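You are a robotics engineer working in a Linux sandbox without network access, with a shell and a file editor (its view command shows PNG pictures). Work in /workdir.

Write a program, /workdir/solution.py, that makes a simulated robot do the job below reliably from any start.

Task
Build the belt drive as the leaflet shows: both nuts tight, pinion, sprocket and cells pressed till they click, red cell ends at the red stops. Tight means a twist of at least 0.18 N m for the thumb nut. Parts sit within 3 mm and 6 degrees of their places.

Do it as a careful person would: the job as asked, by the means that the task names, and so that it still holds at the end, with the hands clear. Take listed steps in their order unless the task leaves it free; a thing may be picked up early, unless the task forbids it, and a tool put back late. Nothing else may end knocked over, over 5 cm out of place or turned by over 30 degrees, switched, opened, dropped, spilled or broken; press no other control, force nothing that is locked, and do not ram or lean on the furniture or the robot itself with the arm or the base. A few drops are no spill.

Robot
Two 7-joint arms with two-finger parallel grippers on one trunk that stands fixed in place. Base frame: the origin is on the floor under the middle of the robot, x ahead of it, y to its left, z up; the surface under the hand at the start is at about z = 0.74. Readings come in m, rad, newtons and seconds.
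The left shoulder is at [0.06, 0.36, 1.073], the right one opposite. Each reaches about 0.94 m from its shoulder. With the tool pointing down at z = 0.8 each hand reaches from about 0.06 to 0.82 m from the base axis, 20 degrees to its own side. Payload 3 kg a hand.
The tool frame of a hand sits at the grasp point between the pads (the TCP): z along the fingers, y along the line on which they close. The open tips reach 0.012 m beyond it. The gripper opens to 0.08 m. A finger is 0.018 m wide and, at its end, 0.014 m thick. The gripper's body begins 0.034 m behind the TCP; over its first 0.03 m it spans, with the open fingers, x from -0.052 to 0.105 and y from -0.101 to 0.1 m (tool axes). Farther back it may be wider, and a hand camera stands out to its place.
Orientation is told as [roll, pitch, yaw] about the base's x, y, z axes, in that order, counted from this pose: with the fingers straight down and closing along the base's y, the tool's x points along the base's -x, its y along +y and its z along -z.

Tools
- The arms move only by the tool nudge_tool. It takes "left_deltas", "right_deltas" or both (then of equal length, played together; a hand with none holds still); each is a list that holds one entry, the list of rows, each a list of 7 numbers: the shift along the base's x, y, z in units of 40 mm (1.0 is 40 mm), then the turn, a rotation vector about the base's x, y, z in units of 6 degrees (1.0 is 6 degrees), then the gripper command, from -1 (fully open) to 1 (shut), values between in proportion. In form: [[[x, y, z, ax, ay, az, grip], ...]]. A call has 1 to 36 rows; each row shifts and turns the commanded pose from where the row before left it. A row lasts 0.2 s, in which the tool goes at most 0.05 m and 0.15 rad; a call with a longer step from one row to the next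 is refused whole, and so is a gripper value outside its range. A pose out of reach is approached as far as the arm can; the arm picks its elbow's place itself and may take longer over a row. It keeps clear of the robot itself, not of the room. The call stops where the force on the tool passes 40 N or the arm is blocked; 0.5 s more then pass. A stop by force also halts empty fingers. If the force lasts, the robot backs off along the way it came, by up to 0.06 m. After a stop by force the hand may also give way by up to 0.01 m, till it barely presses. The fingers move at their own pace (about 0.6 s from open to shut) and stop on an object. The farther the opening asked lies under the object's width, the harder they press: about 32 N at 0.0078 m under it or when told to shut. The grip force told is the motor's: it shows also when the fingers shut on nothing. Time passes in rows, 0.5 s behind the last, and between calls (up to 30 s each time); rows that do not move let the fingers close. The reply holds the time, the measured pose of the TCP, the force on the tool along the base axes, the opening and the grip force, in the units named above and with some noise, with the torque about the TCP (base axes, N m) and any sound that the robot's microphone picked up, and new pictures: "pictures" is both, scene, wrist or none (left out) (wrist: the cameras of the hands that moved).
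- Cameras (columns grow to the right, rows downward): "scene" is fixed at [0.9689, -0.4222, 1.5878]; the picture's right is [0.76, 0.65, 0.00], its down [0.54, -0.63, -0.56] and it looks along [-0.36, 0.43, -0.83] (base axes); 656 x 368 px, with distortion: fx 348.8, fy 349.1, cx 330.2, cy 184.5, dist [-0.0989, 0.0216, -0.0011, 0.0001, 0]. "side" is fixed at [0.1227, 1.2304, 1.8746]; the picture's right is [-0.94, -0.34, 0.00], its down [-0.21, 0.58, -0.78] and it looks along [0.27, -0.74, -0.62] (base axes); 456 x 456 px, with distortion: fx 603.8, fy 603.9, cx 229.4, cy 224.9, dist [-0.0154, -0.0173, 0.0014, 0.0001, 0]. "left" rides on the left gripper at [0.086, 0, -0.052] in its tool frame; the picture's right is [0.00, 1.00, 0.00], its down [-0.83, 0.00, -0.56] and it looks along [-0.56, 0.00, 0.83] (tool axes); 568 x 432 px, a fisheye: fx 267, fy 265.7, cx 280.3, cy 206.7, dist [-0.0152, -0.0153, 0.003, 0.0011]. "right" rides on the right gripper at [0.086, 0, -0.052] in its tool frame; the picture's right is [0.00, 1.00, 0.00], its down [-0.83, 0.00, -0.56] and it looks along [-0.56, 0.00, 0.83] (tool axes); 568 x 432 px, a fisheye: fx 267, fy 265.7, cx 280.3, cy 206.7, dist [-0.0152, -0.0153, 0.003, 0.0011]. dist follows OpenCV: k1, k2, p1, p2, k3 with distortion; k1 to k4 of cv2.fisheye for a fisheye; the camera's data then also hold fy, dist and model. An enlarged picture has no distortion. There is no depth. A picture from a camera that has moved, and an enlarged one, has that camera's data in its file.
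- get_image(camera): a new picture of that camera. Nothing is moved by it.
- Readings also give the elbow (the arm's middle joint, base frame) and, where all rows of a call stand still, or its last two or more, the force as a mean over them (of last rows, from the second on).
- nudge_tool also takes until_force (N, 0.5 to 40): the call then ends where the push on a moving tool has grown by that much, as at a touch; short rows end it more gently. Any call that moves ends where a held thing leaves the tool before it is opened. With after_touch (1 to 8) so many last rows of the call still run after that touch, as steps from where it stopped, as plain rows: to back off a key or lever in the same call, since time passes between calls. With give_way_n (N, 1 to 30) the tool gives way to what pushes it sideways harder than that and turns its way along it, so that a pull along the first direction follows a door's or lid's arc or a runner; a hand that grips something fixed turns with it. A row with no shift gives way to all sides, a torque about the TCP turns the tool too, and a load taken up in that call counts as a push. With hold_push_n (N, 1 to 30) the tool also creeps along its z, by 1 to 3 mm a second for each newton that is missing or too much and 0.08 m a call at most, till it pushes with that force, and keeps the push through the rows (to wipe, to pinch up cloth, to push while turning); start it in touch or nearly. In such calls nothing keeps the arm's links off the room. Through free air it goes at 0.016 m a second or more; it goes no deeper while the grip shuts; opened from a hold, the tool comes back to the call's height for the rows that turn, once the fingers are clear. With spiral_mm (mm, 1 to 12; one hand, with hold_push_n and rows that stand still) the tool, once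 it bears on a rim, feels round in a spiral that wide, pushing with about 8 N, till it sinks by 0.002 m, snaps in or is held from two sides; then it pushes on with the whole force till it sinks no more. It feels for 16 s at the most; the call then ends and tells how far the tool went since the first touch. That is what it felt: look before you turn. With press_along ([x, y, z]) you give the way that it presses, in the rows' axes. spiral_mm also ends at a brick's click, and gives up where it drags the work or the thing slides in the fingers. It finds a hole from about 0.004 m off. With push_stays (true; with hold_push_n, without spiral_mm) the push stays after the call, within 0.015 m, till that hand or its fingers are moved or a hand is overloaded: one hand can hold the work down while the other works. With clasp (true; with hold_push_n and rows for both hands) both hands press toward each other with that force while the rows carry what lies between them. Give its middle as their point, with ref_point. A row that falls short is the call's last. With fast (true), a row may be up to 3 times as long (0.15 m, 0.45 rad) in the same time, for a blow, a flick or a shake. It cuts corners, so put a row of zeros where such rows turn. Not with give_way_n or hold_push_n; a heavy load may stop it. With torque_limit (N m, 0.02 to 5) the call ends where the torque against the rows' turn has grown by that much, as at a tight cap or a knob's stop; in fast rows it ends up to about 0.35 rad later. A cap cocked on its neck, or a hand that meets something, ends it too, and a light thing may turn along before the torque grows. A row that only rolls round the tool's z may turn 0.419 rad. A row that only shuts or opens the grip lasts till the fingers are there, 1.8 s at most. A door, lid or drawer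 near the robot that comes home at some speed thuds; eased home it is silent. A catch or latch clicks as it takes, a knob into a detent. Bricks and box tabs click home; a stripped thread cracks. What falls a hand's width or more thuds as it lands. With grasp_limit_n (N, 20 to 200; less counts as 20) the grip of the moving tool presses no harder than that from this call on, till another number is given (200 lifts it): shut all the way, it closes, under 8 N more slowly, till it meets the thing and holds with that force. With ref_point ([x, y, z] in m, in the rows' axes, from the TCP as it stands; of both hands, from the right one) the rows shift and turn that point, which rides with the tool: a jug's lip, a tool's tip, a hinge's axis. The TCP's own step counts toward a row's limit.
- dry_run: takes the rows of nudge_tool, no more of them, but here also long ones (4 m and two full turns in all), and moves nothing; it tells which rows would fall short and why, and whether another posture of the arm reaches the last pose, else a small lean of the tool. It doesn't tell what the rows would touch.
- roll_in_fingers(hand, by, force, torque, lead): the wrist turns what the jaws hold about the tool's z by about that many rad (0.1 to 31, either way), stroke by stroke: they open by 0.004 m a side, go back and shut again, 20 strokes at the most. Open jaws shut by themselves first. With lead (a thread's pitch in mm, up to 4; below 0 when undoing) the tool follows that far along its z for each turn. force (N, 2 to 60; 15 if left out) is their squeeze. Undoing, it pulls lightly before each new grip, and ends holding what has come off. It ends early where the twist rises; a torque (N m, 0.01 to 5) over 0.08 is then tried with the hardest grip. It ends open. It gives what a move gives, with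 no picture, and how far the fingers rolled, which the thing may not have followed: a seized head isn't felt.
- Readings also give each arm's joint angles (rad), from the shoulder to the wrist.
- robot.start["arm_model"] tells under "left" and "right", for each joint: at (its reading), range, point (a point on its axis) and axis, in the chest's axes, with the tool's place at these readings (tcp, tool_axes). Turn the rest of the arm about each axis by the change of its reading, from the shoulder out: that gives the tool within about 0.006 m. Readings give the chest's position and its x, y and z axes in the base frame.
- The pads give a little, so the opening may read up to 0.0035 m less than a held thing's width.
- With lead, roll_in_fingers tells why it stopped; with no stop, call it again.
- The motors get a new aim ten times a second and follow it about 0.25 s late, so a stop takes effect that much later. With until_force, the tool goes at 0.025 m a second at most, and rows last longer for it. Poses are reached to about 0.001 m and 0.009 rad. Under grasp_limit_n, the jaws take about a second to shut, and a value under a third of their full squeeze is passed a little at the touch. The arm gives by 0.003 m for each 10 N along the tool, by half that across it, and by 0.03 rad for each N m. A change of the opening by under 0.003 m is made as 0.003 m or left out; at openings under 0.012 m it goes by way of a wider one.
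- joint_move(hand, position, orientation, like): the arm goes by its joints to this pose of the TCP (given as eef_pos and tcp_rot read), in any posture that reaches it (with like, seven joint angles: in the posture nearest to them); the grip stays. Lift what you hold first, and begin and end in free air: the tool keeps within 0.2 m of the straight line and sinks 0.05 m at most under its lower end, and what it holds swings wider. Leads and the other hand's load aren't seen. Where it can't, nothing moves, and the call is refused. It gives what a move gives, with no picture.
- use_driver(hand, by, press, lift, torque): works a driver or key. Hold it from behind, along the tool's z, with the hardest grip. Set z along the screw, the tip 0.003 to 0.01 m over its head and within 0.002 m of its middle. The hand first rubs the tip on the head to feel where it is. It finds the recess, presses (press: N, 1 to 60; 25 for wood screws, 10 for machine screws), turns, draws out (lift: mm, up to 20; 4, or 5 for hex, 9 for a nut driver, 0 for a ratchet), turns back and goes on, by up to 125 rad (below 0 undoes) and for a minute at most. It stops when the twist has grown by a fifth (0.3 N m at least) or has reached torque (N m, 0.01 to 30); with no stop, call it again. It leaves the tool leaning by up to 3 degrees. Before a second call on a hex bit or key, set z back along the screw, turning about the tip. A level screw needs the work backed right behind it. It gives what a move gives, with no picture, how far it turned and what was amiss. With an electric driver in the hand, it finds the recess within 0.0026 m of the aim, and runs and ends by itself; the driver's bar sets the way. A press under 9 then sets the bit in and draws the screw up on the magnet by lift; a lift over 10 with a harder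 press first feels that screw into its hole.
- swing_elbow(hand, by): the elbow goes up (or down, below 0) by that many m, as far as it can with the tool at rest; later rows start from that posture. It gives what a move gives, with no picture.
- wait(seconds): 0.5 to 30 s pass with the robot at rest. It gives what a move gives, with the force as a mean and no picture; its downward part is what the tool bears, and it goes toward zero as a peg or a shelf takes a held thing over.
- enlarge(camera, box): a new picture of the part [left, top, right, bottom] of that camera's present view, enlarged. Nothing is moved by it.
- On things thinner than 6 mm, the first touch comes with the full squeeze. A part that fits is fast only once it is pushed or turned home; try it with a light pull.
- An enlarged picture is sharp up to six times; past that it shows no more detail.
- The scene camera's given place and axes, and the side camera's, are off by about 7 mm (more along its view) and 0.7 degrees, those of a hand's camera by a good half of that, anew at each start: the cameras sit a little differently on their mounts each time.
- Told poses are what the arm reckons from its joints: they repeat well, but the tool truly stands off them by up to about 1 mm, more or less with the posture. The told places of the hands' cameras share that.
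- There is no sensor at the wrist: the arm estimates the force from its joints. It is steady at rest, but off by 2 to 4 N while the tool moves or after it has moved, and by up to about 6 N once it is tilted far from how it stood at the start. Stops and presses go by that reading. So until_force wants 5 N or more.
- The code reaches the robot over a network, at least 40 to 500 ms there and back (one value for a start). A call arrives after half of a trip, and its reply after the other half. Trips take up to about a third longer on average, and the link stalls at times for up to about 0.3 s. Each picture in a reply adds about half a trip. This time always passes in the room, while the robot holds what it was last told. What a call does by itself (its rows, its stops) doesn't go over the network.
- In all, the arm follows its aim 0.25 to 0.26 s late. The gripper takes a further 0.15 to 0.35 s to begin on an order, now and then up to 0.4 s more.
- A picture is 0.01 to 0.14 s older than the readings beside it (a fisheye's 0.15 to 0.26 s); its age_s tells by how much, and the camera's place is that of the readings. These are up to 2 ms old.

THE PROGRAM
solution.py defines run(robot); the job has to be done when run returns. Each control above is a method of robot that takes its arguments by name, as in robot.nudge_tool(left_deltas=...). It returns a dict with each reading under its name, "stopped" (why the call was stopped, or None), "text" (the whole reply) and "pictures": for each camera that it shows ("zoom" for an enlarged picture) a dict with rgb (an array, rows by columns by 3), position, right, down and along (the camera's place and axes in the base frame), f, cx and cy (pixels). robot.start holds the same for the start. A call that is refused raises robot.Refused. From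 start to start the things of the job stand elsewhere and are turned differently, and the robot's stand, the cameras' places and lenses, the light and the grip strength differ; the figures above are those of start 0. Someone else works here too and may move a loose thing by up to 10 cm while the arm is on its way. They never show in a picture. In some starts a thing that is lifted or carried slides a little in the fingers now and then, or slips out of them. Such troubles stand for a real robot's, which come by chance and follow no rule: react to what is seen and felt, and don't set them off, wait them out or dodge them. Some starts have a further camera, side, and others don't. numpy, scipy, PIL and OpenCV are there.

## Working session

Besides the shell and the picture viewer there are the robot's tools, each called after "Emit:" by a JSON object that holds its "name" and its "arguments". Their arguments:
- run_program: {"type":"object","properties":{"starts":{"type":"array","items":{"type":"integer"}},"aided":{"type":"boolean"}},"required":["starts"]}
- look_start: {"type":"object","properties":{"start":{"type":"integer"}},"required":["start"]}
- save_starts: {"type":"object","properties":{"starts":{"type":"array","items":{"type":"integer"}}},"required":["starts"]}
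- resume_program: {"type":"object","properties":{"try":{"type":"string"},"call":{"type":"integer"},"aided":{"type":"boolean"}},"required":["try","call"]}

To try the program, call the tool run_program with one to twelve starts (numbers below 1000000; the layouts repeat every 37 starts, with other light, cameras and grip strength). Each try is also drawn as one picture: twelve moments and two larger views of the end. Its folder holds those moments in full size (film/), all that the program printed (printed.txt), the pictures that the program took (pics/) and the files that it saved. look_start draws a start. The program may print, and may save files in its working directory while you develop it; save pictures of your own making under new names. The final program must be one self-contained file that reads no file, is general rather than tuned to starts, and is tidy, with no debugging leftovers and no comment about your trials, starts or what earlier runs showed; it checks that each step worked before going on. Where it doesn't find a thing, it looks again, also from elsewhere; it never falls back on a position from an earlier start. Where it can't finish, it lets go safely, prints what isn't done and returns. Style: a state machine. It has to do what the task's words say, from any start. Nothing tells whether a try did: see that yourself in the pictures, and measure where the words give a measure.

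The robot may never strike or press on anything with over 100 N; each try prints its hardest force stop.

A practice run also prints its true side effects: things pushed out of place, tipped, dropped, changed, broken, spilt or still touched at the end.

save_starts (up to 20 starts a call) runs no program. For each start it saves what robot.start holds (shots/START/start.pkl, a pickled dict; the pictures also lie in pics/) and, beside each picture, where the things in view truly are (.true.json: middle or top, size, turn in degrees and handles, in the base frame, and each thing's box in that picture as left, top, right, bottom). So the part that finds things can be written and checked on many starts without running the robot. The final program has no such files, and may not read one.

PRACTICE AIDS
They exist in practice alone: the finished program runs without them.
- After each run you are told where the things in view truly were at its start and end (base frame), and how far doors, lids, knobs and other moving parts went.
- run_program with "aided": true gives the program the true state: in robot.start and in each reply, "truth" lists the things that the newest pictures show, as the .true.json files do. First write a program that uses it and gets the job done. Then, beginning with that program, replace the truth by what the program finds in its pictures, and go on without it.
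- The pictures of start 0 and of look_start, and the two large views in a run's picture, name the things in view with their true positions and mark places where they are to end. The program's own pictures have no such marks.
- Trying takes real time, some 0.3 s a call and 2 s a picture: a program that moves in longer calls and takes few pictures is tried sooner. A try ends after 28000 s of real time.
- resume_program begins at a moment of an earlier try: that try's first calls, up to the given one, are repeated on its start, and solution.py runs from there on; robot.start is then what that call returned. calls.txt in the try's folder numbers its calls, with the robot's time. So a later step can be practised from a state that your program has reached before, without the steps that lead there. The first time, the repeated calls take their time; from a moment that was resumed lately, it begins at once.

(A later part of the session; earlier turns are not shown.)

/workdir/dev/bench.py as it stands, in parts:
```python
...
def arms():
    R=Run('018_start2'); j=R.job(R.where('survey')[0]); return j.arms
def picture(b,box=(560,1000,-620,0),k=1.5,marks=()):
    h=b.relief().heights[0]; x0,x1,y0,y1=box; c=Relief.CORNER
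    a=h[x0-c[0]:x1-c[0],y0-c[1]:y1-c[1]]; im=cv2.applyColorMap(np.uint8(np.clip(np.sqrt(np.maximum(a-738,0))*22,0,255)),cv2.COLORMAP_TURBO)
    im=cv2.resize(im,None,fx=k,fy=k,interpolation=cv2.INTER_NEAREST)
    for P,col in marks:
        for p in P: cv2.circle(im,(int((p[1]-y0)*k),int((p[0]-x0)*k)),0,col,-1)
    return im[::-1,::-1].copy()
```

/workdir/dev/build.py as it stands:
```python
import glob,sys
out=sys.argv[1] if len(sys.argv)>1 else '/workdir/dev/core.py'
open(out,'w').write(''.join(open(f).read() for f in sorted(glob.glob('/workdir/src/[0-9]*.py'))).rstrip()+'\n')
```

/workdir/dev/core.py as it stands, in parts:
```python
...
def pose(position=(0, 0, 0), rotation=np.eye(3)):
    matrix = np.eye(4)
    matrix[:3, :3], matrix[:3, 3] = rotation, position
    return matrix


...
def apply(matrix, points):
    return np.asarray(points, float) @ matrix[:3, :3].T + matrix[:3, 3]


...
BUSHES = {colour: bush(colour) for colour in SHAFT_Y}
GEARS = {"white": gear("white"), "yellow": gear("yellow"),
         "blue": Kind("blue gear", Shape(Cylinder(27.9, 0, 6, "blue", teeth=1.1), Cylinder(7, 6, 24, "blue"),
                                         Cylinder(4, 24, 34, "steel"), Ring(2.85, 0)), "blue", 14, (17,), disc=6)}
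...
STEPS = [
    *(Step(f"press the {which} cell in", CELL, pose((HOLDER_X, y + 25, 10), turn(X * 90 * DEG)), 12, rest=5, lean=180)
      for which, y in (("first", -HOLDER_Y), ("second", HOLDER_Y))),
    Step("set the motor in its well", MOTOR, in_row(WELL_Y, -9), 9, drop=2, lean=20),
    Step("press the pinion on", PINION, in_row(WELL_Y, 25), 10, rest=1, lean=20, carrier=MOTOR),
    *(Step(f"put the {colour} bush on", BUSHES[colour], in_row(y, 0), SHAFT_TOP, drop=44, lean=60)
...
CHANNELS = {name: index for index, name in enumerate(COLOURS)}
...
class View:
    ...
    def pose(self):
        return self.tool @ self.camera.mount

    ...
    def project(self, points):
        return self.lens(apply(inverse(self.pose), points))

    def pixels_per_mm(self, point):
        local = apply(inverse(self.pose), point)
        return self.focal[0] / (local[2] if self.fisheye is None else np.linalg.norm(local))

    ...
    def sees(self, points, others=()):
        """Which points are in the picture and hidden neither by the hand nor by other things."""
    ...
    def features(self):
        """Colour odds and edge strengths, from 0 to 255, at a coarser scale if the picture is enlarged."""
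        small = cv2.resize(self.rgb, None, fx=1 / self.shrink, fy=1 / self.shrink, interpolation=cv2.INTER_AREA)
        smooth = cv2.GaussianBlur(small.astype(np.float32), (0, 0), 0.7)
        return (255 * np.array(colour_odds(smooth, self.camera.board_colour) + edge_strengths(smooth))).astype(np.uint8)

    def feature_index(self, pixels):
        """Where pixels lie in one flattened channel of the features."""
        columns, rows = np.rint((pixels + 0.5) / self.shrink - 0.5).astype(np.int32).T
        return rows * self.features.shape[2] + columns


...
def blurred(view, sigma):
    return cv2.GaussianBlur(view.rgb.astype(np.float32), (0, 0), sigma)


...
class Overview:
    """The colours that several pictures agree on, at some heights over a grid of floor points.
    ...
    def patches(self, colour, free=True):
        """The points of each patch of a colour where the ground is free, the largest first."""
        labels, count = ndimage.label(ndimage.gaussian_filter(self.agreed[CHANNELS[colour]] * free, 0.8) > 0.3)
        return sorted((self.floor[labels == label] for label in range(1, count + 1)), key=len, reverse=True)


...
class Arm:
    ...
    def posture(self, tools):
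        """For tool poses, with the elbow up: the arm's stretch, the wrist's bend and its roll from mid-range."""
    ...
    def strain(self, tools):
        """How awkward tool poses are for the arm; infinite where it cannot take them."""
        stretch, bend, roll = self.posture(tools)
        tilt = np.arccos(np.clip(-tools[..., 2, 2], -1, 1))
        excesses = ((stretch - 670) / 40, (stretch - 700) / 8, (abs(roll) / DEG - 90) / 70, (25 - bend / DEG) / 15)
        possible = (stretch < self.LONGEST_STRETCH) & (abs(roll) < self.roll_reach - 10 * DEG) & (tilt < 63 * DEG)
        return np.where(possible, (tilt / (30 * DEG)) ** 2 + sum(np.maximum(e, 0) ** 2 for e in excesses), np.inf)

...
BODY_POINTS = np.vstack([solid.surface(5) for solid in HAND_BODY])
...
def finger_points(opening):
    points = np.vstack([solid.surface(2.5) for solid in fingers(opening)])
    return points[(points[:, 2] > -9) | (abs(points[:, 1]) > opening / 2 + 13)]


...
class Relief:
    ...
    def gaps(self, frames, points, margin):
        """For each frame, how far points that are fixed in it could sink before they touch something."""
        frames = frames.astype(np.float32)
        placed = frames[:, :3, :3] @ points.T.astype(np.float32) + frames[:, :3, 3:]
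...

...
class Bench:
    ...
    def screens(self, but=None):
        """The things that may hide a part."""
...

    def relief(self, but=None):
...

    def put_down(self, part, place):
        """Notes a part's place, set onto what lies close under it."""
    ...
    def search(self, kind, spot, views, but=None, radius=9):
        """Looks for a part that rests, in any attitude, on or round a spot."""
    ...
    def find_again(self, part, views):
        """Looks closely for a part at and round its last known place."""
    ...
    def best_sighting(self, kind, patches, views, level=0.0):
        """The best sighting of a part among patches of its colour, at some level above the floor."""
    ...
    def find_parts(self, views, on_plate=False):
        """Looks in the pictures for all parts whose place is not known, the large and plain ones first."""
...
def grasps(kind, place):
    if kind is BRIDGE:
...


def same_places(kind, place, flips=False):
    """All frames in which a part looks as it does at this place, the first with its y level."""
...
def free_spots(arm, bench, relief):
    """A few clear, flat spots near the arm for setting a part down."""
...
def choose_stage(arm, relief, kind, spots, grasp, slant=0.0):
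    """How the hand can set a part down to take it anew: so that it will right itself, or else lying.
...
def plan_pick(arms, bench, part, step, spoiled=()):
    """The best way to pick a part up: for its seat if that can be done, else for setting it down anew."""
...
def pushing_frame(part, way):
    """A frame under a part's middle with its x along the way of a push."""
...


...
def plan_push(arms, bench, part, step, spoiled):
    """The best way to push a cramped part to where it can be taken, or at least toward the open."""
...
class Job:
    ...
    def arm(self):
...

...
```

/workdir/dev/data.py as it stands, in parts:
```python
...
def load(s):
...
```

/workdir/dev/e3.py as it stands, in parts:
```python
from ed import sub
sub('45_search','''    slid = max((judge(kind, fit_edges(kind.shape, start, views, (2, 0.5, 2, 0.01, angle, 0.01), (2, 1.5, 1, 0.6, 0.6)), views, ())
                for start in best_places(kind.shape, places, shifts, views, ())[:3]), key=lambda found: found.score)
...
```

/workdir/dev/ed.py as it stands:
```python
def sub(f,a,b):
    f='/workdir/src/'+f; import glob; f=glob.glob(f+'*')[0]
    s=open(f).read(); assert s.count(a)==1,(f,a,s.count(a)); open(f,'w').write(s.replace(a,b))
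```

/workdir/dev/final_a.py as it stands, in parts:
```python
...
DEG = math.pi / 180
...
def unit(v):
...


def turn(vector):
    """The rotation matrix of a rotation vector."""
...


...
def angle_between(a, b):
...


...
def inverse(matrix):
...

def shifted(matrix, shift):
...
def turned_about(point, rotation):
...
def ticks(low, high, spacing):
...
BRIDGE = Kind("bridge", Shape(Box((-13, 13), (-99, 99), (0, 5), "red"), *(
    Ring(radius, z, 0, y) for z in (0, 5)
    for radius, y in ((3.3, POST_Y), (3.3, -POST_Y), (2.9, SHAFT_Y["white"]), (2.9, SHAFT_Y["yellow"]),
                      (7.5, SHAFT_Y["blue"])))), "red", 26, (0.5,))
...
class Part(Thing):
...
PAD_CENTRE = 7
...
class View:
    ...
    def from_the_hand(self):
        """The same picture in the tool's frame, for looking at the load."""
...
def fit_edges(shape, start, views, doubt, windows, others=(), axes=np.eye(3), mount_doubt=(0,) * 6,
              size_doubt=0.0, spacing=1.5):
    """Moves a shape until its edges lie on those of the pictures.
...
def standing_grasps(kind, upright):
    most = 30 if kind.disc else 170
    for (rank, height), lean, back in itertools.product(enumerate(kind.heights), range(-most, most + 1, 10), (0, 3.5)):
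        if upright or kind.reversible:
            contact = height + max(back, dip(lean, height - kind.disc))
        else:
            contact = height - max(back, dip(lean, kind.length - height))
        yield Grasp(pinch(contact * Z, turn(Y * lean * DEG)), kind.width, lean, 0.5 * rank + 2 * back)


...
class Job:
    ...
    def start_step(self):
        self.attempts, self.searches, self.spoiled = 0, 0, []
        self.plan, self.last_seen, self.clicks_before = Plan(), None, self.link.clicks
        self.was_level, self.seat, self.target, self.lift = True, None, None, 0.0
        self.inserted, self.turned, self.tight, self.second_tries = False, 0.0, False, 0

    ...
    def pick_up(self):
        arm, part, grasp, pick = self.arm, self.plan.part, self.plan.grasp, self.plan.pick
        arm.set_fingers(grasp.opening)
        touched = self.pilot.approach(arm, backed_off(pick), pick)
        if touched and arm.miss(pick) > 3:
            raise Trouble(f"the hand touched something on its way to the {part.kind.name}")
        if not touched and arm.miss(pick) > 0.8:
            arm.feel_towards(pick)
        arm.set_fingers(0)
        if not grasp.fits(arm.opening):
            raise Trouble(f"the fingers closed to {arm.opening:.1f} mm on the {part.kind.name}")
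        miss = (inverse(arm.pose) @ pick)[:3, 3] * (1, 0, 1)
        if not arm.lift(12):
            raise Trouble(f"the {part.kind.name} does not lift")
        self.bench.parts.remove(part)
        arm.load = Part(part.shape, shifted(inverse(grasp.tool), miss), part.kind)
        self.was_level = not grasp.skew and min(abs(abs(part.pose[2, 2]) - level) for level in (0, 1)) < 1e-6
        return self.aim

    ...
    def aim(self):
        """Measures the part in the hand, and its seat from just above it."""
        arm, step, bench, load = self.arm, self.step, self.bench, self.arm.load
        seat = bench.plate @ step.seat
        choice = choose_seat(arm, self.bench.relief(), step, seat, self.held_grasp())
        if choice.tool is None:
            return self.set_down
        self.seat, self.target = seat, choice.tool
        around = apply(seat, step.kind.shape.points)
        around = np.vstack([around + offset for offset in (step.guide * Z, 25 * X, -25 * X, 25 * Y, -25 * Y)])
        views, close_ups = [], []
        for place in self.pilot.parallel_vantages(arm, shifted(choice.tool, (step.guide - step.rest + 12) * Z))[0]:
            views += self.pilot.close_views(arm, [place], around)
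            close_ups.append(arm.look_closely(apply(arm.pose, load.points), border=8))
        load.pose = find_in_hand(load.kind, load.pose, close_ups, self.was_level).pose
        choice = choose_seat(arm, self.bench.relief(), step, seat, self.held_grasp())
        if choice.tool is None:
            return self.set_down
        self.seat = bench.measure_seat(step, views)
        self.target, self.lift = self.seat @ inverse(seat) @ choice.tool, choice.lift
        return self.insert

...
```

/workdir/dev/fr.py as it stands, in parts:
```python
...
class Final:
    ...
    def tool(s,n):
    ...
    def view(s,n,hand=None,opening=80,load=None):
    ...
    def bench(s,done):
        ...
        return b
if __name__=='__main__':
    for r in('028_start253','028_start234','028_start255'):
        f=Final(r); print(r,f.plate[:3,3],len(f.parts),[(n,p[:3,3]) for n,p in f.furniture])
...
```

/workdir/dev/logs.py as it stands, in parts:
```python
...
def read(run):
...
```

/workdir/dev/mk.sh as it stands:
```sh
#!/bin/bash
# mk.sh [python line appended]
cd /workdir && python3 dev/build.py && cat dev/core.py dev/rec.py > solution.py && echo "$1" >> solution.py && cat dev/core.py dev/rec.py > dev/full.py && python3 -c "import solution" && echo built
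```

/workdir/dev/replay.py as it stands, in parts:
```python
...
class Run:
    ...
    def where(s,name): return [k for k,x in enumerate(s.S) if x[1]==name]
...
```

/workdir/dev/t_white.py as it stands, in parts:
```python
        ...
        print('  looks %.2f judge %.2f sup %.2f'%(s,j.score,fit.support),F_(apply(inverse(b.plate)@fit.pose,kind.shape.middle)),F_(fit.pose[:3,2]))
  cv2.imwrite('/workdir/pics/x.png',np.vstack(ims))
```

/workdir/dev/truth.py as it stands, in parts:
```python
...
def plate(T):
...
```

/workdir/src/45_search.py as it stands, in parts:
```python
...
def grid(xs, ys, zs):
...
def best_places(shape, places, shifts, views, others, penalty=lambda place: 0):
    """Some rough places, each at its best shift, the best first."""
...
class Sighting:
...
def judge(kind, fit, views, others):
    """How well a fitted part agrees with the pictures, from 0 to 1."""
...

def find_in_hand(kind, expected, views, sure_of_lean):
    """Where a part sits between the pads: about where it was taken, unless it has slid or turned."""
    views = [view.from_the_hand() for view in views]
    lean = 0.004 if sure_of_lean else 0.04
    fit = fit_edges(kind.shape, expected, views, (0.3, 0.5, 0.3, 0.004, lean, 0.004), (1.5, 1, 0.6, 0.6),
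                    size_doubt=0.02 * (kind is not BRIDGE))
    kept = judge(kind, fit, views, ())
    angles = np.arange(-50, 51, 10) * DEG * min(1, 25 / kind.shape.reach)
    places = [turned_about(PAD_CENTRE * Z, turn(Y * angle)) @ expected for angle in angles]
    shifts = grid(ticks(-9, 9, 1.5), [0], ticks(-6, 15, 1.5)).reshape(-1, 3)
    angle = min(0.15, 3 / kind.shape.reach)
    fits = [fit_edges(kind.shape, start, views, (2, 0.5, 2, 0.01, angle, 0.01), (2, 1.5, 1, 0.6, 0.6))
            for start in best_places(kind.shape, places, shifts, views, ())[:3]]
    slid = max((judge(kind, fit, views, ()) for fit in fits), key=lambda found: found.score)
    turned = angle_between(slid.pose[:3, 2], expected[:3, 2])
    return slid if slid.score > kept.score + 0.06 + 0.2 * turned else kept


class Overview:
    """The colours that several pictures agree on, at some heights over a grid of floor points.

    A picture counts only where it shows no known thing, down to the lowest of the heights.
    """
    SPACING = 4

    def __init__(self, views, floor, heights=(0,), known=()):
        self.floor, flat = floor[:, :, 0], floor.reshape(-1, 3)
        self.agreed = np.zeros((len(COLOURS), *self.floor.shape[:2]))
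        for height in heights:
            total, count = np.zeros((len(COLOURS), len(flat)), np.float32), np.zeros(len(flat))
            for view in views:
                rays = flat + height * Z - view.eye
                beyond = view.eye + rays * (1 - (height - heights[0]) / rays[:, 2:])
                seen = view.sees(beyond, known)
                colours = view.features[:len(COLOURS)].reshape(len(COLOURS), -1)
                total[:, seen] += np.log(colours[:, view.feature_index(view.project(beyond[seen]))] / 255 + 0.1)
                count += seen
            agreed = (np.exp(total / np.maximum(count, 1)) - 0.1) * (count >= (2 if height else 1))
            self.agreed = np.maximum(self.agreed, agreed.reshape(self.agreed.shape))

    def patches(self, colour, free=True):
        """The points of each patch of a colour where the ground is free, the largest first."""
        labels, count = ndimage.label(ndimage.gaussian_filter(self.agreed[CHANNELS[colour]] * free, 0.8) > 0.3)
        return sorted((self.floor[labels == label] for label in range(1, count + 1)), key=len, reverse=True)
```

```bash
cd /workdir/dev; cat ../runs/028_start255/printed.txt | cut -c1-160 | uniq -c; cat > t_x.py <<'EOF'
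from fr import *
f=Final('028_start255'); print(f.plate[:3,3],[(n,F_(p[:3,3])) for n,p in f.furniture])
for n in f.nums:
    if 470<n<560: t=f.tool(n); print(n,os.path.basename(f.files[n])[4:-4],F_(t[:3,3]),F_(t[:3,2]*10),end=' | ')
EOF
python3 t_x.py; sed -n 488,506p ../runs/028_start255/calls.txt | cut -c1-200; ls ../runs/028_start255 ../runs/028_start255/film; cat bench.py t_push.py
```

```text
      1 Done: press the first cell in.
      1 Done: press the second cell in.
      1 Done: set the motor in its well.
      1 Done: press the pinion on.
      1 Done: put the white bush on.
      1 Done: put the yellow bush on.
      1 Done: put the blue bush on.
      1 The white gear is no longer where it was.
      1 Not done: put the white gear on.
      1 Not done: put the yellow gear on.
      1 Not done: put the blue gear on.
      1 Not done: put the bridge on.
      1 Not done: tighten the first nut.
      1 Not done: tighten the second nut.
      1 Not done: press the sprocket on.
[657.98  43.66 761.  ] [('LEAFLET', '(866.8,33.6,744.7)'), ('BASKET', '(780.9,-451.3,740.0)')]
474 zoom (843.0,-251.1,798.7) (-0.0,0.0,-10.0) | 477 zoom (842.1,-252.1,837.2) (-0.1,0.0,-10.0) | 479 right (808.3,-250.9,930.3) (-0.0,0.1,-10.0) | 481 right (807.9,-333.3,901.2) (-2.1,0.0,-9.8) | 483 right (790.4,-191.4,900.6) (-2.1,0.0,-9.8) | 486 zoom (841.9,-261.5,818.9) (-0.1,0.1,-10.0) | 489 zoom (840.3,-261.8,787.6) (-0.0,0.0,-10.0) | 500 right (846.4,-271.7,931.5) (-0.0,0.0,-10.0) | 502 right (806.8,-348.2,901.9) (-2.0,-0.0,-9.8) | 504 right (793.7,-217.2,899.7) (-2.2,0.1,-9.8) | 507 zoom (842.9,-261.2,819.9) (-0.0,0.0,-10.0) | 510 zoom (841.4,-261.2,788.0) (0.0,0.0,-10.0) | 521 right (844.2,-271.3,930.6) (-0.1,0.1,-10.0) | 523 right (805.5,-347.6,901.3) (-2.1,0.0,-9.8) | 525 right (793.1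,-218.2,900.8) (-2.1,0.0,-9.8) | 528 zoom (845.5,-261.3,818.7) (-0.1,0.0,-10.0) | 531 zoom (843.7,-261.8,786.8) (0.0,0.0,-10.0) | 540 right (846.5,-268.6,931.2) (-0.0,0.0,-10.0) | 542 right (806.8,-345.3,900.7) (-2.1,0.1,-9.8) | 544 right (795.4,-216.1,900.9) (-2.1,0.0,-9.8) | 547 zoom (842.5,-262.7,819.2) (-0.0,0.0,-10.0) | 550 zoom (841.1,-261.8,788.3) (-0.0,0.0,-10.0) | 558 right (848.3,-272.2,930.5) (-0.1,0.0,-10.0) | 488 723.7 s nudge_tool
489 730.3 s nudge_tool
490 731.0 s nudge_tool
491 733.0 s nudge_tool
492 735.3 s nudge_tool
493 736.7 s nudge_tool
494 740.3 s nudge_tool
495 740.3 s get_image
496 741.9 s nudge_tool
497 742.0 s get_image
498 743.8 s nudge_tool
499 743.8 s get_image
500 748.3 s nudge_tool
501 749.4 s wait
502 749.4 s enlarge
503 754.2 s nudge_tool
504 755.3 s wait
505 755.3 s enlarge
506 757.8 s nudge_tool
../runs/028_start255:
calls.txt
film
film.png
pics
printed.txt
solution.py

../runs/028_start255/film:
00_0s.png
01_41s.png
02_110s.png
03_162s.png
04_228s.png
05_319s.png
06_445s.png
07_621s.png
08_862s.png
09_1016s.png
10_1191s.png
11_1389s.png
from replay import *
def bench(s):
    P,F,parts=pickle.load(open('/workdir/dev/benches.pkl','rb'))[s]; b=Bench(P); K={k.name:k for k in KIT}
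    b.furniture=[Thing(LEAFLET if l else BASKET,p) for l,p in F]; b.parts=[Part(K[n].shape,p,K[n]) for n,p in parts]; b.surveyed=True
    for p in b.parts:
        if p.pose[2,2]>.99: p.pose=turned_about(p.middle,swing(p.pose[:3,2],Z))@p.pose
        if abs(p.pose[2,2])<.15: p.pose=turned_about(p.middle,swing(p.pose[:3,2],unit(p.pose[:3,2]*(1,1,0))))@p.pose
    [b.put_down(p,p.pose) for p in b.parts]; return b
def arms():
    R=Run('018_start2'); j=R.job(R.where('survey')[0]); return j.arms
def picture(b,box=(560,1000,-620,0),k=1.5,marks=()):
    h=b.relief().heights[0]; x0,x1,y0,y1=box; c=Relief.CORNER
    a=h[x0-c[0]:x1-c[0],y0-c[1]:y1-c[1]]; im=cv2.applyColorMap(np.uint8(np.clip(np.sqrt(np.maximum(a-738,0))*22,0,255)),cv2.COLORMAP_TURBO)
    im=cv2.resize(im,None,fx=k,fy=k,interpolation=cv2.INTER_NEAREST)
    for P,col in marks:
        for p in P: cv2.circle(im,(int((p[1]-y0)*k),int((p[0]-x0)*k)),0,col,-1)
    return im[::-1,::-1].copy()
from bench import *
A=arms(); ims=[]
for s in map(int,sys.argv[1:]):
    b=bench(s)
    for st in STEPS:
        parts=[p for p in b.parts if p.kind is st.kind and not p.fitted]
        if st.kind in (MOTOR,PINION,BRIDGE,SPROCKET): 
            parts[0].pose=b.plate@st.seat; parts[0].fitted=True; continue
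        for rnd in range(4):
            t0=time.process_time(); pl=plan_for(A,b,parts,st,[]); p=pl.part
            if pl.cost>19 or rnd:
                msg='%2d %-11s %s axis %s cost %.1f'%(s,st.kind.name,F_(apply(inverse(b.plate),p.middle).round()).replace('.0',''),F_(p.pose[:3,2]),pl.cost)
                if pl.arm: msg+=' %s lean %.0f skew %.0f z%s y%s st %.0f %s'%(pl.arm.name[0],pl.grasp.lean,pl.grasp.skew/DEG,F_(pl.pick[:3,2]),F_(pl.pick[:3,1]),pl.arm.posture(pl.pick)[0],'' if pl.push is None else "PUSH%d"%pl.grasp.width+F_(pl.push))
                print(msg,'%.0fs'%(time.process_time()-t0),flush=True)
            if pl.push is None: break
            py=int(b.plate[1,3]); fp=apply(pl.pick,finger_points(pl.grasp.width)); fp=fp[finger_points(pl.grasp.width)[:,2]>10]
            im=picture(b,(700,980,py-440,py-160),1.6,[(apply(pl.pick,BODY_POINTS[BODY_POINTS[:,2]>-60]),(0,0,0)),(fp,(255,255,255)),(fp+pl.push,(255,0,255))]); cv2.putText(im,str(s),(5,25),0,.8,(255,255,255),2); ims.append(im)
            T=shifted(p.pose,pl.push-5*unit(pl.push)); p.pose=shifted(T,-max(0,b.relief(but=p).gaps(T[None],p.shape.points,1)[0])*Z)
        p.pose=b.plate@st.seat; p.fitted=True
while len(ims)%4: ims.append(ims[0]*0)
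if ims: cv2.imwrite('/tmp/push%s.png'%sys.argv[1],np.vstack([np.hstack(ims[i:i+4]) for i in range(0,len(ims),4)]))
```

```bash
cd /workdir/dev; cat > t_255.py <<'EOF'
from fr import *
from bench import arms,picture
f=Final('028_start255'); b=f.bench(7); A=arms(); kind=GEARS['white']; part=next(p for p in b.parts if p.kind is kind); print(part.middle)
b.parts.remove(part); b.find_parts([f.view(n) for n in (479,481,483)],True); part=next(p for p in b.parts if p.kind is kind)
s=b.find_again(part,[f.view(n,'right') for n in (486,489)]); b.put_down(part,s.pose); print(s.score,part.middle,part.pose[:3,2])
if __name__=='__main__':
  spoiled=[]; ims=[]
  pl=plan_pick(A,b,part,STEPS[7]); print('pick',pl.cost)
  for k in range(4):
    pl=plan_push(A,b,part,STEPS[7],spoiled); spoiled.append(pushing_frame(part,pl.push))
    print('cost %.1f'%pl.cost,pl.arm.name,'open',pl.grasp.width,'p',F_(pl.pick[:3,3]),'z',F_(pl.pick[:3,2]),'y',F_(pl.pick[:3,1]),'push',F_(pl.push),'stretch %.0f'%pl.arm.posture(pl.pick)[0])
    fp=apply(pl.pick,finger_points(pl.grasp.width)); fp=fp[finger_points(pl.grasp.width)[:,2]>10]
    ims.append(picture(b,(740,1020,-420,-140),1.3,[(apply(pl.pick,BODY_POINTS[BODY_POINTS[:,2]>-60]),(0,0,0)),(fp,(255,255,255)),(fp+pl.push,(255,0,255))]))
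  top=np.hstack(ims); w=top.shape[1]//3
  bot=np.hstack([cv2.resize(f.view(n,'right').rgb[:,:,::-1],(w,330)) for n in (483,489,510)])
  cv2.imwrite('/workdir/pics/x.png',np.vstack([top[:,:3*w],bot]))
EOF
python3 t_255.py
```

```text
[ 847.04 -249.86  752.56]
0.7389809947265031 [ 925.19 -248.8   748.  ] [-0. -0.  1.]
pick inf
cost 39.6 right open 80 p (880.4,-196.6,759.4) z (0.2,0.5,-0.8) y (0.9,-0.3,0.1) push (0.0,-20.0,0.0) stretch 711
cost 47.6 right open 80 p (880.4,-196.6,759.4) z (0.2,0.5,-0.8) y (0.9,-0.3,0.1) push (0.0,-20.0,0.0) stretch 711
cost 55.6 right open 80 p (880.4,-196.6,759.4) z (0.2,0.5,-0.8) y (0.9,-0.3,0.1) push (0.0,-20.0,0.0) stretch 711
cost 55.7 right open 80 p (866.2,-190.7,766.5) z (0.2,0.4,-0.9) y (-0.7,0.7,0.1) push (14.2,-14.1,0.0) stretch 698
```

View /workdir/pics/x.png

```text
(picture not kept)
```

```bash
cd /workdir/dev; cat > e5.py <<'EOF'
from ed import sub
import re
s=open('/workdir/src/45_search.py').read()
a=s.index('def find_in_hand'); b=s.index('class Overview')
sub('45_search',s[a:b],'''def find_in_hand(kind, taken, views, sure_of_lean):
    """Where a part sits between the pads: as it was taken, slid along its axis, or shifted and turned."""
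    def fitted(start, doubt, handicap, **options):
        found = judge(kind, fit_edges(kind.shape, start, views, doubt, (1.5, 1.5, 1, 0.6, 0.6), **options), views, ())
        return Sighting(found.pose, found.score - handicap - 0.2 * angle_between(found.pose[:3, 2], taken[:3, 2]))

    views = [view.from_the_hand() for view in views]
    lean, size_doubt = 0.004 if sure_of_lean else 0.04, 0.02 * (kind is not BRIDGE)
    across = unit(np.cross(Y, apply(taken, kind.shape.middle) - views[0].eye))
    sightings = [fitted(shifted(taken, aside * across), (0.3, 0.5, 0.3, 0.004, lean, 0.004), 0.03 * abs(aside),
                        size_doubt=size_doubt) for aside in (0, -1.2, 1.2)]
    axes = turn(Y * math.atan2(taken[0, 2], taken[2, 2]))
    slid = best_places(kind.shape, [taken], np.outer(ticks(-14, 14, 1), axes[:, 2]), views, ())[0]
    sightings.append(fitted(slid, (0.4, 0.5, 2, 0.004, lean, 0.004), 0.04, size_doubt=size_doubt, axes=axes))
    angles = np.arange(-50, 51, 10) * DEG * min(1, 25 / kind.shape.reach)
    turned = best_places(kind.shape, [turned_about(PAD_CENTRE * Z, turn(Y * angle)) @ taken for angle in angles],
                         grid(ticks(-9, 9, 1.5), [0], ticks(-6, 15, 1.5)).reshape(-1, 3), views, ())
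    doubt = (2, 0.5, 2, 0.01, min(0.15, 3 / kind.shape.reach), 0.01)
    sightings += [fitted(start, doubt, 0.12) for start in turned[:4]]
    return max(sightings, key=lambda sighting: sighting.score)


''')
sub('70_job','''        arm.load = Part(part.shape, shifted(inverse(grasp.tool), miss), part.kind)
''','''        self.taken = shifted(inverse(grasp.tool), miss)
        arm.load = Part(part.shape, self.taken, part.kind)
''')
sub('70_job','find_in_hand(load.kind, load.pose, close_ups','find_in_hand(load.kind, self.taken, close_ups')
sub('70_job','self.was_level, self.seat, self.target, self.lift = True, None, None, 0.0','self.taken, self.was_level, self.seat, self.target, self.lift = None, True, None, None, 0.0')
sub('60_plan','most = 30 if kind.disc else 170','most = 60 if kind.disc else 170')
EOF
grep -c "def find_in_hand(kind, taken" ../src/45_search.py || python3 e5.py; cd ..; dev/mk.sh; python3 dev/build.py /tmp/sol_check.py; cp dev/final_a.py solution.py; cd dev; cat > t_x.py <<'EOF'
from t_255 import *
for d in (0,10,20,30,40):
    p0=part.pose; part.pose=shifted(p0,(d,0,0)); pl=plan_pick(A,b,part,STEPS[7]); 
    print(F_(part.middle),'cost %.1f'%pl.cost,pl.arm and (pl.grasp.lean,F_(pl.pick[:3,2]),F_(pl.pick[:3,1]),pl.arm.posture(pl.pick)[0])); part.pose=p0
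EOF
python3 t_x.py
```

```text
0
built
[ 847.04 -249.86  752.56]
0.7389809947265031 [ 925.19 -248.8   748.  ] [-0. -0.  1.]
(925.2,-248.8,748.0) cost inf None
(935.2,-248.8,748.0) cost inf None
(945.2,-248.8,748.0) cost inf None
(955.2,-248.8,748.0) cost inf None
(965.2,-248.8,748.0) cost inf None
```

```bash
cd /workdir/dev; cat > t_moved.py <<'EOF'
from logs import *
import glob,numpy as np
for d in sorted(glob.glob('/workdir/runs/02[3-7]_*')):
    try: L=read(d.split('/')[-1])
    except Exception as e: continue
    first={}; done=set()
    for i,(n,k,r,*_) in enumerate(L):
        for t in r.get('truth') or []:
            if t['name'] in('cell','thumb nut'): continue
            c=np.array(t['centre'])*1e3; f=first.setdefault(t['name'],c)
            hands=[np.array(r[h+'_eef_pos'])*1e3 for h in('left','right') if h+'_eef_pos' in r]
            if t['name'] in done: continue
            if np.linalg.norm(c-f)>8:
                done.add(t['name'])
                if c[2]<f[2]+12 and np.linalg.norm(c-f)<115 and not (abs(c[0]-670)<75 and c[2]>765) and not any('left the tool' in x[2].get('text','') for x in L[max(0,i-12):i]): print(d.split('/')[-1],i,t['name'],f.round(),(c-f).round(),'%.0f'%np.linalg.norm((c-f)[:2]),t.get('tilt'))
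EOF
python3 t_moved.py
```

```text
023_start164 174 can motor [562.  14. 771.] [ 0.  1. 11.] 1 0
023_start164 278 yellow bush [843.  12. 746.] [ 6. 36.  0.] 36 90
023_start164 541 chain sprocket [ 556. -247.  756.] [ -6. -29.   0.] 30 0
023_start164 541 belt drive work board [680.  43. 751.] [ -6. -29.   0.] 30 0
023_start164 567 laundry basket [ 780. -450.  780.] [ -2. -14.   0.] 14 0
023_start179 350 white gear [ 836. -241.  754.] [10. 16. -1.] 19 12
023_start181 361 white gear [ 845. -250.  753.] [ 4. 27. -5.] 27 0
024_start21 91 white gear [ 721. -169.  760.] [-29. -28.  -3.] 40 0
026_start185 531 blue gear [ 518. -183.  763.] [ 0. -1. 11.] 1 14
026_start185 838 chain sprocket [ 564. -275.  756.] [ -3. -22.   0.] 22 0
026_start185 838 belt drive work board [680.  43. 751.] [ -3. -22.   0.] 22 0
026_start185 879 laundry basket [ 780. -450.  780.] [ -1. -25.   0.] 25 0
026_start187 180 can motor [453.  95. 762.] [ 0.  0. 11.] 0 0
026_start188 394 white gear [ 830. -274.  756.] [ 0.  1. 11.] 1 21
026_start189 509 blue gear [ 539. -117.  766.] [ 0.  0. 11.] 0 0
026_start191 743 chain sprocket [ 526. -270.  754.] [ 0.  0. 11.] 0 21
026_start196 304 white bush [749. 351. 762.] [ 0.  0. 11.] 0 2
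026_start198 500 blue gear [ 582. -157.  770.] [ 0.  0. 11.] 0 10
026_start200 760 chain sprocket [ 531. -268.  755.] [-2.  1. 11.] 2 25
026_start201 187 can motor [562.  14. 771.] [ 0.  0. 11.] 0 0
026_start201 310 yellow bush [843.  12. 746.] [ 8. 37.  0.] 38 90
026_start221 319 yellow bush [821. 186. 766.] [ 0.  0. 11.] 0 1
027_start222 384 blue bush [773. 218. 770.] [ 1.  0. 11.] 1 1
027_start236 201 can motor [564.  11. 771.] [ 0.  1. 11.] 1 0
027_start241 166 can motor [620. 277. 771.] [-61.  -1.   0.] 61 0
027_start245 368 blue bush [846. 133. 751.] [ 0.  1. 11.] 1 77
027_start245 436 white gear [ 594. -154.  762.] [ 1. -1. 11.] 1 12
027_start246 261 motor pinion [595. 168. 762.] [ 0.  0. 11.] 0 0
```

```bash
cd /workdir/dev; cat > t_x.py <<'EOF'
from t_255 import *
arm=A[1]; rel=b.relief(but=part); fr_=same_places(kind,part.pose,True); spots=free_spots(arm,b,rel)
for g in grasps(kind,part.pose):
    if g.cost or abs(g.lean)<20: continue
    T=fr_@g.tool; st=arm.posture(T)[0]; s=arm.strain(T); k=st.argmin(); ok=np.isfinite(s)
    print(g.lean,'min stretch %.0f'%st[k],'roll %.0f bend %.0f'%(arm.posture(T[k])[2]/DEG,arm.posture(T[k])[1]/DEG),'n ok',ok.sum(),'fingers',rel.gaps(T[ok],finger_points(23),1).round(),'body',rel.gaps(T[ok],BODY_POINTS,2).round(),'stage %.1f'%choose_stage(arm,rel,kind,spots,g).cost)
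print(arm.roll_middle/DEG,arm.roll_reach/DEG)
EOF
python3 t_x.py
```

```text
[ 847.04 -249.86  752.56]
0.7389809947265031 [ 925.19 -248.8   748.  ] [-0. -0.  1.]
-60 min stretch 697 roll 180 bend 22 n ok 7 fingers [8. 8. 8. 8. 8. 8. 8.] body [ -60.  -60.  -60.  -60. -113. -124. -131.] stage 2.7
-50 min stretch 696 roll 163 bend 12 n ok 9 fingers [8. 8. 8. 8. 8. 8. 8. 8. 8.] body [ -52.  -52.  -52.  -97. -114. -117. -113.  -90.  -68.] stage 2.1
-40 min stretch 699 roll 44 bend 8 n ok 9 fingers [8. 8. 8. 8. 8. 8. 8. 8. 8.] body [ -45.  -45.  -45.  -41.  -82. -100. -100.  -78.  -55.] stage 1.6
-30 min stretch 711 roll 45 bend 26 n ok 3 fingers [8. 8. 8.] body [-47. -39. -39.] stage 1.3
-20 min stretch 731 roll 45 bend 46 n ok 0 fingers [] body [] stage 0.4
20 min stretch 731 roll -135 bend 46 n ok 0 fingers [] body [] stage 0.4
30 min stretch 711 roll -135 bend 26 n ok 3 fingers [8. 8. 8.] body [-47. -39. -39.] stage 1.0
40 min stretch 699 roll -136 bend 8 n ok 6 fingers [8. 8. 8. 8. 8. 8.] body [-100.  -78.  -55.  -45.  -45.  -26.] stage 1.6
50 min stretch 696 roll -17 bend 12 n ok 11 fingers [8. 8. 8. 8. 8. 8. 8. 8. 8. 8. 8.] body [-113.  -90.  -68.  -52.  -52.  -52.  -52.  -52.  -43.  -46.  -56.] stage 2.1
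60 min stretch 697 roll -0 bend 22 n ok 11 fingers [8. 8. 8. 8. 8. 8. 8. 8. 8. 8. 8.] body [-111.  -86.  -61.  -60.  -60.  -60.  -60.  -60.  -55.  -64.  -71.] stage 2.7
-45.000105229574864 164.00000153147607
```

```bash
cd /workdir; grep -l -i "drag" runs/*/solution.py | head; grep -n "push_down(" src/70_job.py; grep -h -i -A14 "def drag" $(grep -l "def drag" runs/*/solution.py | tail -1) /dev/null | head -40
```

```text
runs/019_start1/solution.py
runs/019_start14/solution.py
runs/019_start16/solution.py
runs/019_start17/solution.py
runs/019_start21/solution.py
runs/019_start24/solution.py
runs/019_start29/solution.py
runs/019_start4/solution.py
runs/019_start5/solution.py
runs/019_start8/solution.py
277:            arm.push_down(10, spiral_mm=3)
285:            self.arm.push_down(20)
305:                arm.push_down(force)
    def drag(self):
        """Draws a cramped part out into the open."""
        arm, part, start = self.arm, self.plan.part, shifted(self.plan.pick, self.arm_error)
        self.spoiled.append(self.plan.pick)
        arm.set_fingers(1)
        if not self.pilot.approach(arm, shifted(start, 15 * Z), shifted(start, 2 * Z)):
            arm.push_down(8, shifted(arm.pose, self.plan.drag))
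        arm.move(shifted(arm.pose, 15 * Z), pace=5)
        part.pose = shifted(part.pose, (arm.pose[:3, 3] - start[:3, 3]) * (0.7, 0.7, 0))
        return self.again(self.lose(part))

    def pick_up(self):
        arm, part, grasp = self.arm, self.plan.part, self.plan.grasp
        pick = shifted(self.plan.pick, self.arm_error)
        arm.set_fingers(grasp.opening)
--
def drag_trials(job):
    job.choose_part(); job.inspect(); job.pick_up(); job.set_down(); arm = job.arm; part = job.bench.parts.pop()
    c = part.middle; arm.move(shifted(arm.pose, 40 * Z))
    for lean, roll, cross, way, force, opening, dist in TRIALS:
        t = truth_of(job, arm, 'cell', c); c = np.array(t['centre']) * 1e3; h = t['yaw'] * DEG
        att = [turn(Z * (h + (cross + 90 + f) * DEG)) @ turn(X * roll * s * DEG) @ turn(Y * lean * s * DEG) @ POINTING_DOWN for f in (0, 180) for s in (1, -1)]
        tools = []
        for a in att:
            e = -np.sign(a[2].round(6)) * ((9, 0, 12) if lean >= roll else (0, 14, 12)); tools.append(pose(c + 7 * Z - a @ e, a))
        tools = np.array(tools); T = tools[np.argmin(arm.strain(tools) + 50 * (job.bench.relief().clearance(tools, 0, FAIR) < 0))]
        arm.set_fingers(opening); d = turn(Z * (h + way * DEG)) @ X * dist
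        job.pilot.approach(arm, shifted(T, 15 * Z), shifted(T, 2 * Z))
        arm.push_down(force); p0 = arm.pose[:3, 3]
        arm.push_down(force, shifted(arm.pose, d)); p1 = arm.pose[:3, 3]; F = arm.reading('force')
        arm.move(shifted(arm.pose, 40 * Z), pace=10, tolerance=5)
```

```bash
cd /workdir/dev; cat > t_w2.py <<'EOF'
from fr import *
import copy,time
def against(b,view,but=None,span=14):
    top=apply(b.plate,grid(ticks(-60,60,1),ticks(-102,102,1),[0.5]).reshape(-1,3))
    scale=view.pixels_per_mm(top).max() if 0 else max(view.pixels_per_mm(p) for p in top[::997])/view.shrink
    size=view.features.shape[1:]; 
    def disc(mm): return cv2.getStructuringElement(cv2.MORPH_ELLIPSE,(2*round(mm*scale/2)+1,)*2)
    plate=np.zeros(size,np.float32); plate.flat[view.feature_index(view.project(top[view.sees(top,b.screens(but))]))]=1
    plate=cv2.dilate(plate,disc(2))
    shade=np.log(cv2.morphologyEx(cv2.resize(blurred(view,0.7*view.shrink).mean(2),size[::-1]),cv2.MORPH_CLOSE,disc(3))+10)
    inner=cv2.erode(plate,disc(5)); weight=inner
    for _ in range(3):
        usual=cv2.GaussianBlur(shade*weight,(0,0),span*scale)/(cv2.GaussianBlur(weight,(0,0),span*scale)+1e-6)
        plain=1/(1+((shade-usual)/0.08)**4); weight=inner*plain
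    v=copy.copy(view); v.features=view.features.copy()
    v.features[CHANNELS['white']]=np.where(plate>0,255*(1-plain)*inner,view.features[CHANNELS['white']]); return v
if __name__=='__main__':
  ims=[]
  for run,ns,P in (('028_start234',(368,370,372),(-10,78,13)),('028_start234',(412,414,416,427,429,432),(-10,78,13)),('028_start253',(372,374,376),(19,15,13)),('028_start253',(407,432,470),(19,15,13))):
    f=Final(run); b=f.bench(4); kind=BUSHES['white']; b.parts=[p for p in b.parts if p.kind is not kind]
    t=time.time(); views=[against(b,f.view(n)) for n in ns]; ims.append(np.hstack([v.features[2][:330,60:500] for v in views[:3]]))
    print(run,ns,'%.1fs'%(time.time()-t))
    steps=np.arange(-124,125,4); ov=Overview(views,apply(b.plate,grid(steps,steps,[1])),(5,13),b.screens()); pt=ov.patches('white')
    print('  patches',[(len(p),F_(apply(inverse(b.plate),p.mean(0))[:2])) for p in pt[:6]])
    s=b.best_sighting(kind,pt,views,1); print('  %.2f'%s.score,s.pose is not None and F_(apply(inverse(b.plate)@s.pose,kind.shape.middle)))
    s=b.search(kind,apply(b.plate,(*P[:2],0)),views[:3]); print('  at truth %.2f'%s.score,F_(apply(inverse(b.plate)@s.pose,kind.shape.middle)),F_(s.pose[:3,2]))
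  cv2.imwrite('/workdir/pics/x.png',np.vstack(ims))
EOF
python3 t_w2.py
```

```text
028_start234 (368, 370, 372) 1.0s
  patches [(67, '(1.4,72.0)'), (29, '(-26.8,-41.8)'), (17, '(23.3,36.0)'), (9, '(12.4,-86.7)'), (6, '(17.3,-39.3)'), (1, '(-56.0,-52.0)')]
  0.52 (-9.6,77.7,11.0)
  at truth 0.53 (-9.6,77.7,11.0) (0.0,0.0,1.0)
028_start234 (412, 414, 416, 427, 429, 432) 2.2s
  patches [(45, '(-4.4,69.2)'), (17, '(-26.1,-50.6)'), (5, '(23.2,34.4)'), (4, '(14.0,-90.0)'), (4, '(35.0,-93.0)'), (4, '(39.0,39.0)')]
  0.63 (-9.8,77.4,12.6)
  at truth 0.56 (-10.0,78.4,12.1) (-0.0,-0.0,1.0)
028_start253 (372, 374, 376) 1.0s
  patches [(41, '(16.9,17.3)'), (9, '(12.9,-86.2)'), (6, '(-46.0,-2.0)'), (6, '(10.0,46.0)'), (4, '(-31.0,40.0)'), (3, '(-49.3,73.3)')]
  0.60 (18.4,15.5,13.5)
  at truth 0.60 (18.4,15.5,13.5) (0.1,0.4,0.9)
028_start253 (407, 432, 470) 1.0s
  patches [(253, '(0.6,60.7)'), (32, '(48.9,65.6)'), (21, '(-52.2,59.6)'), (15, '(14.7,-80.5)'), (5, '(-40.8,-1.6)'), (5, '(49.6,28.8)')]
  0.50 (-38.3,-25.8,4.6)
  at truth 0.53 (17.7,15.8,14.4) (0.1,0.5,0.9)
```

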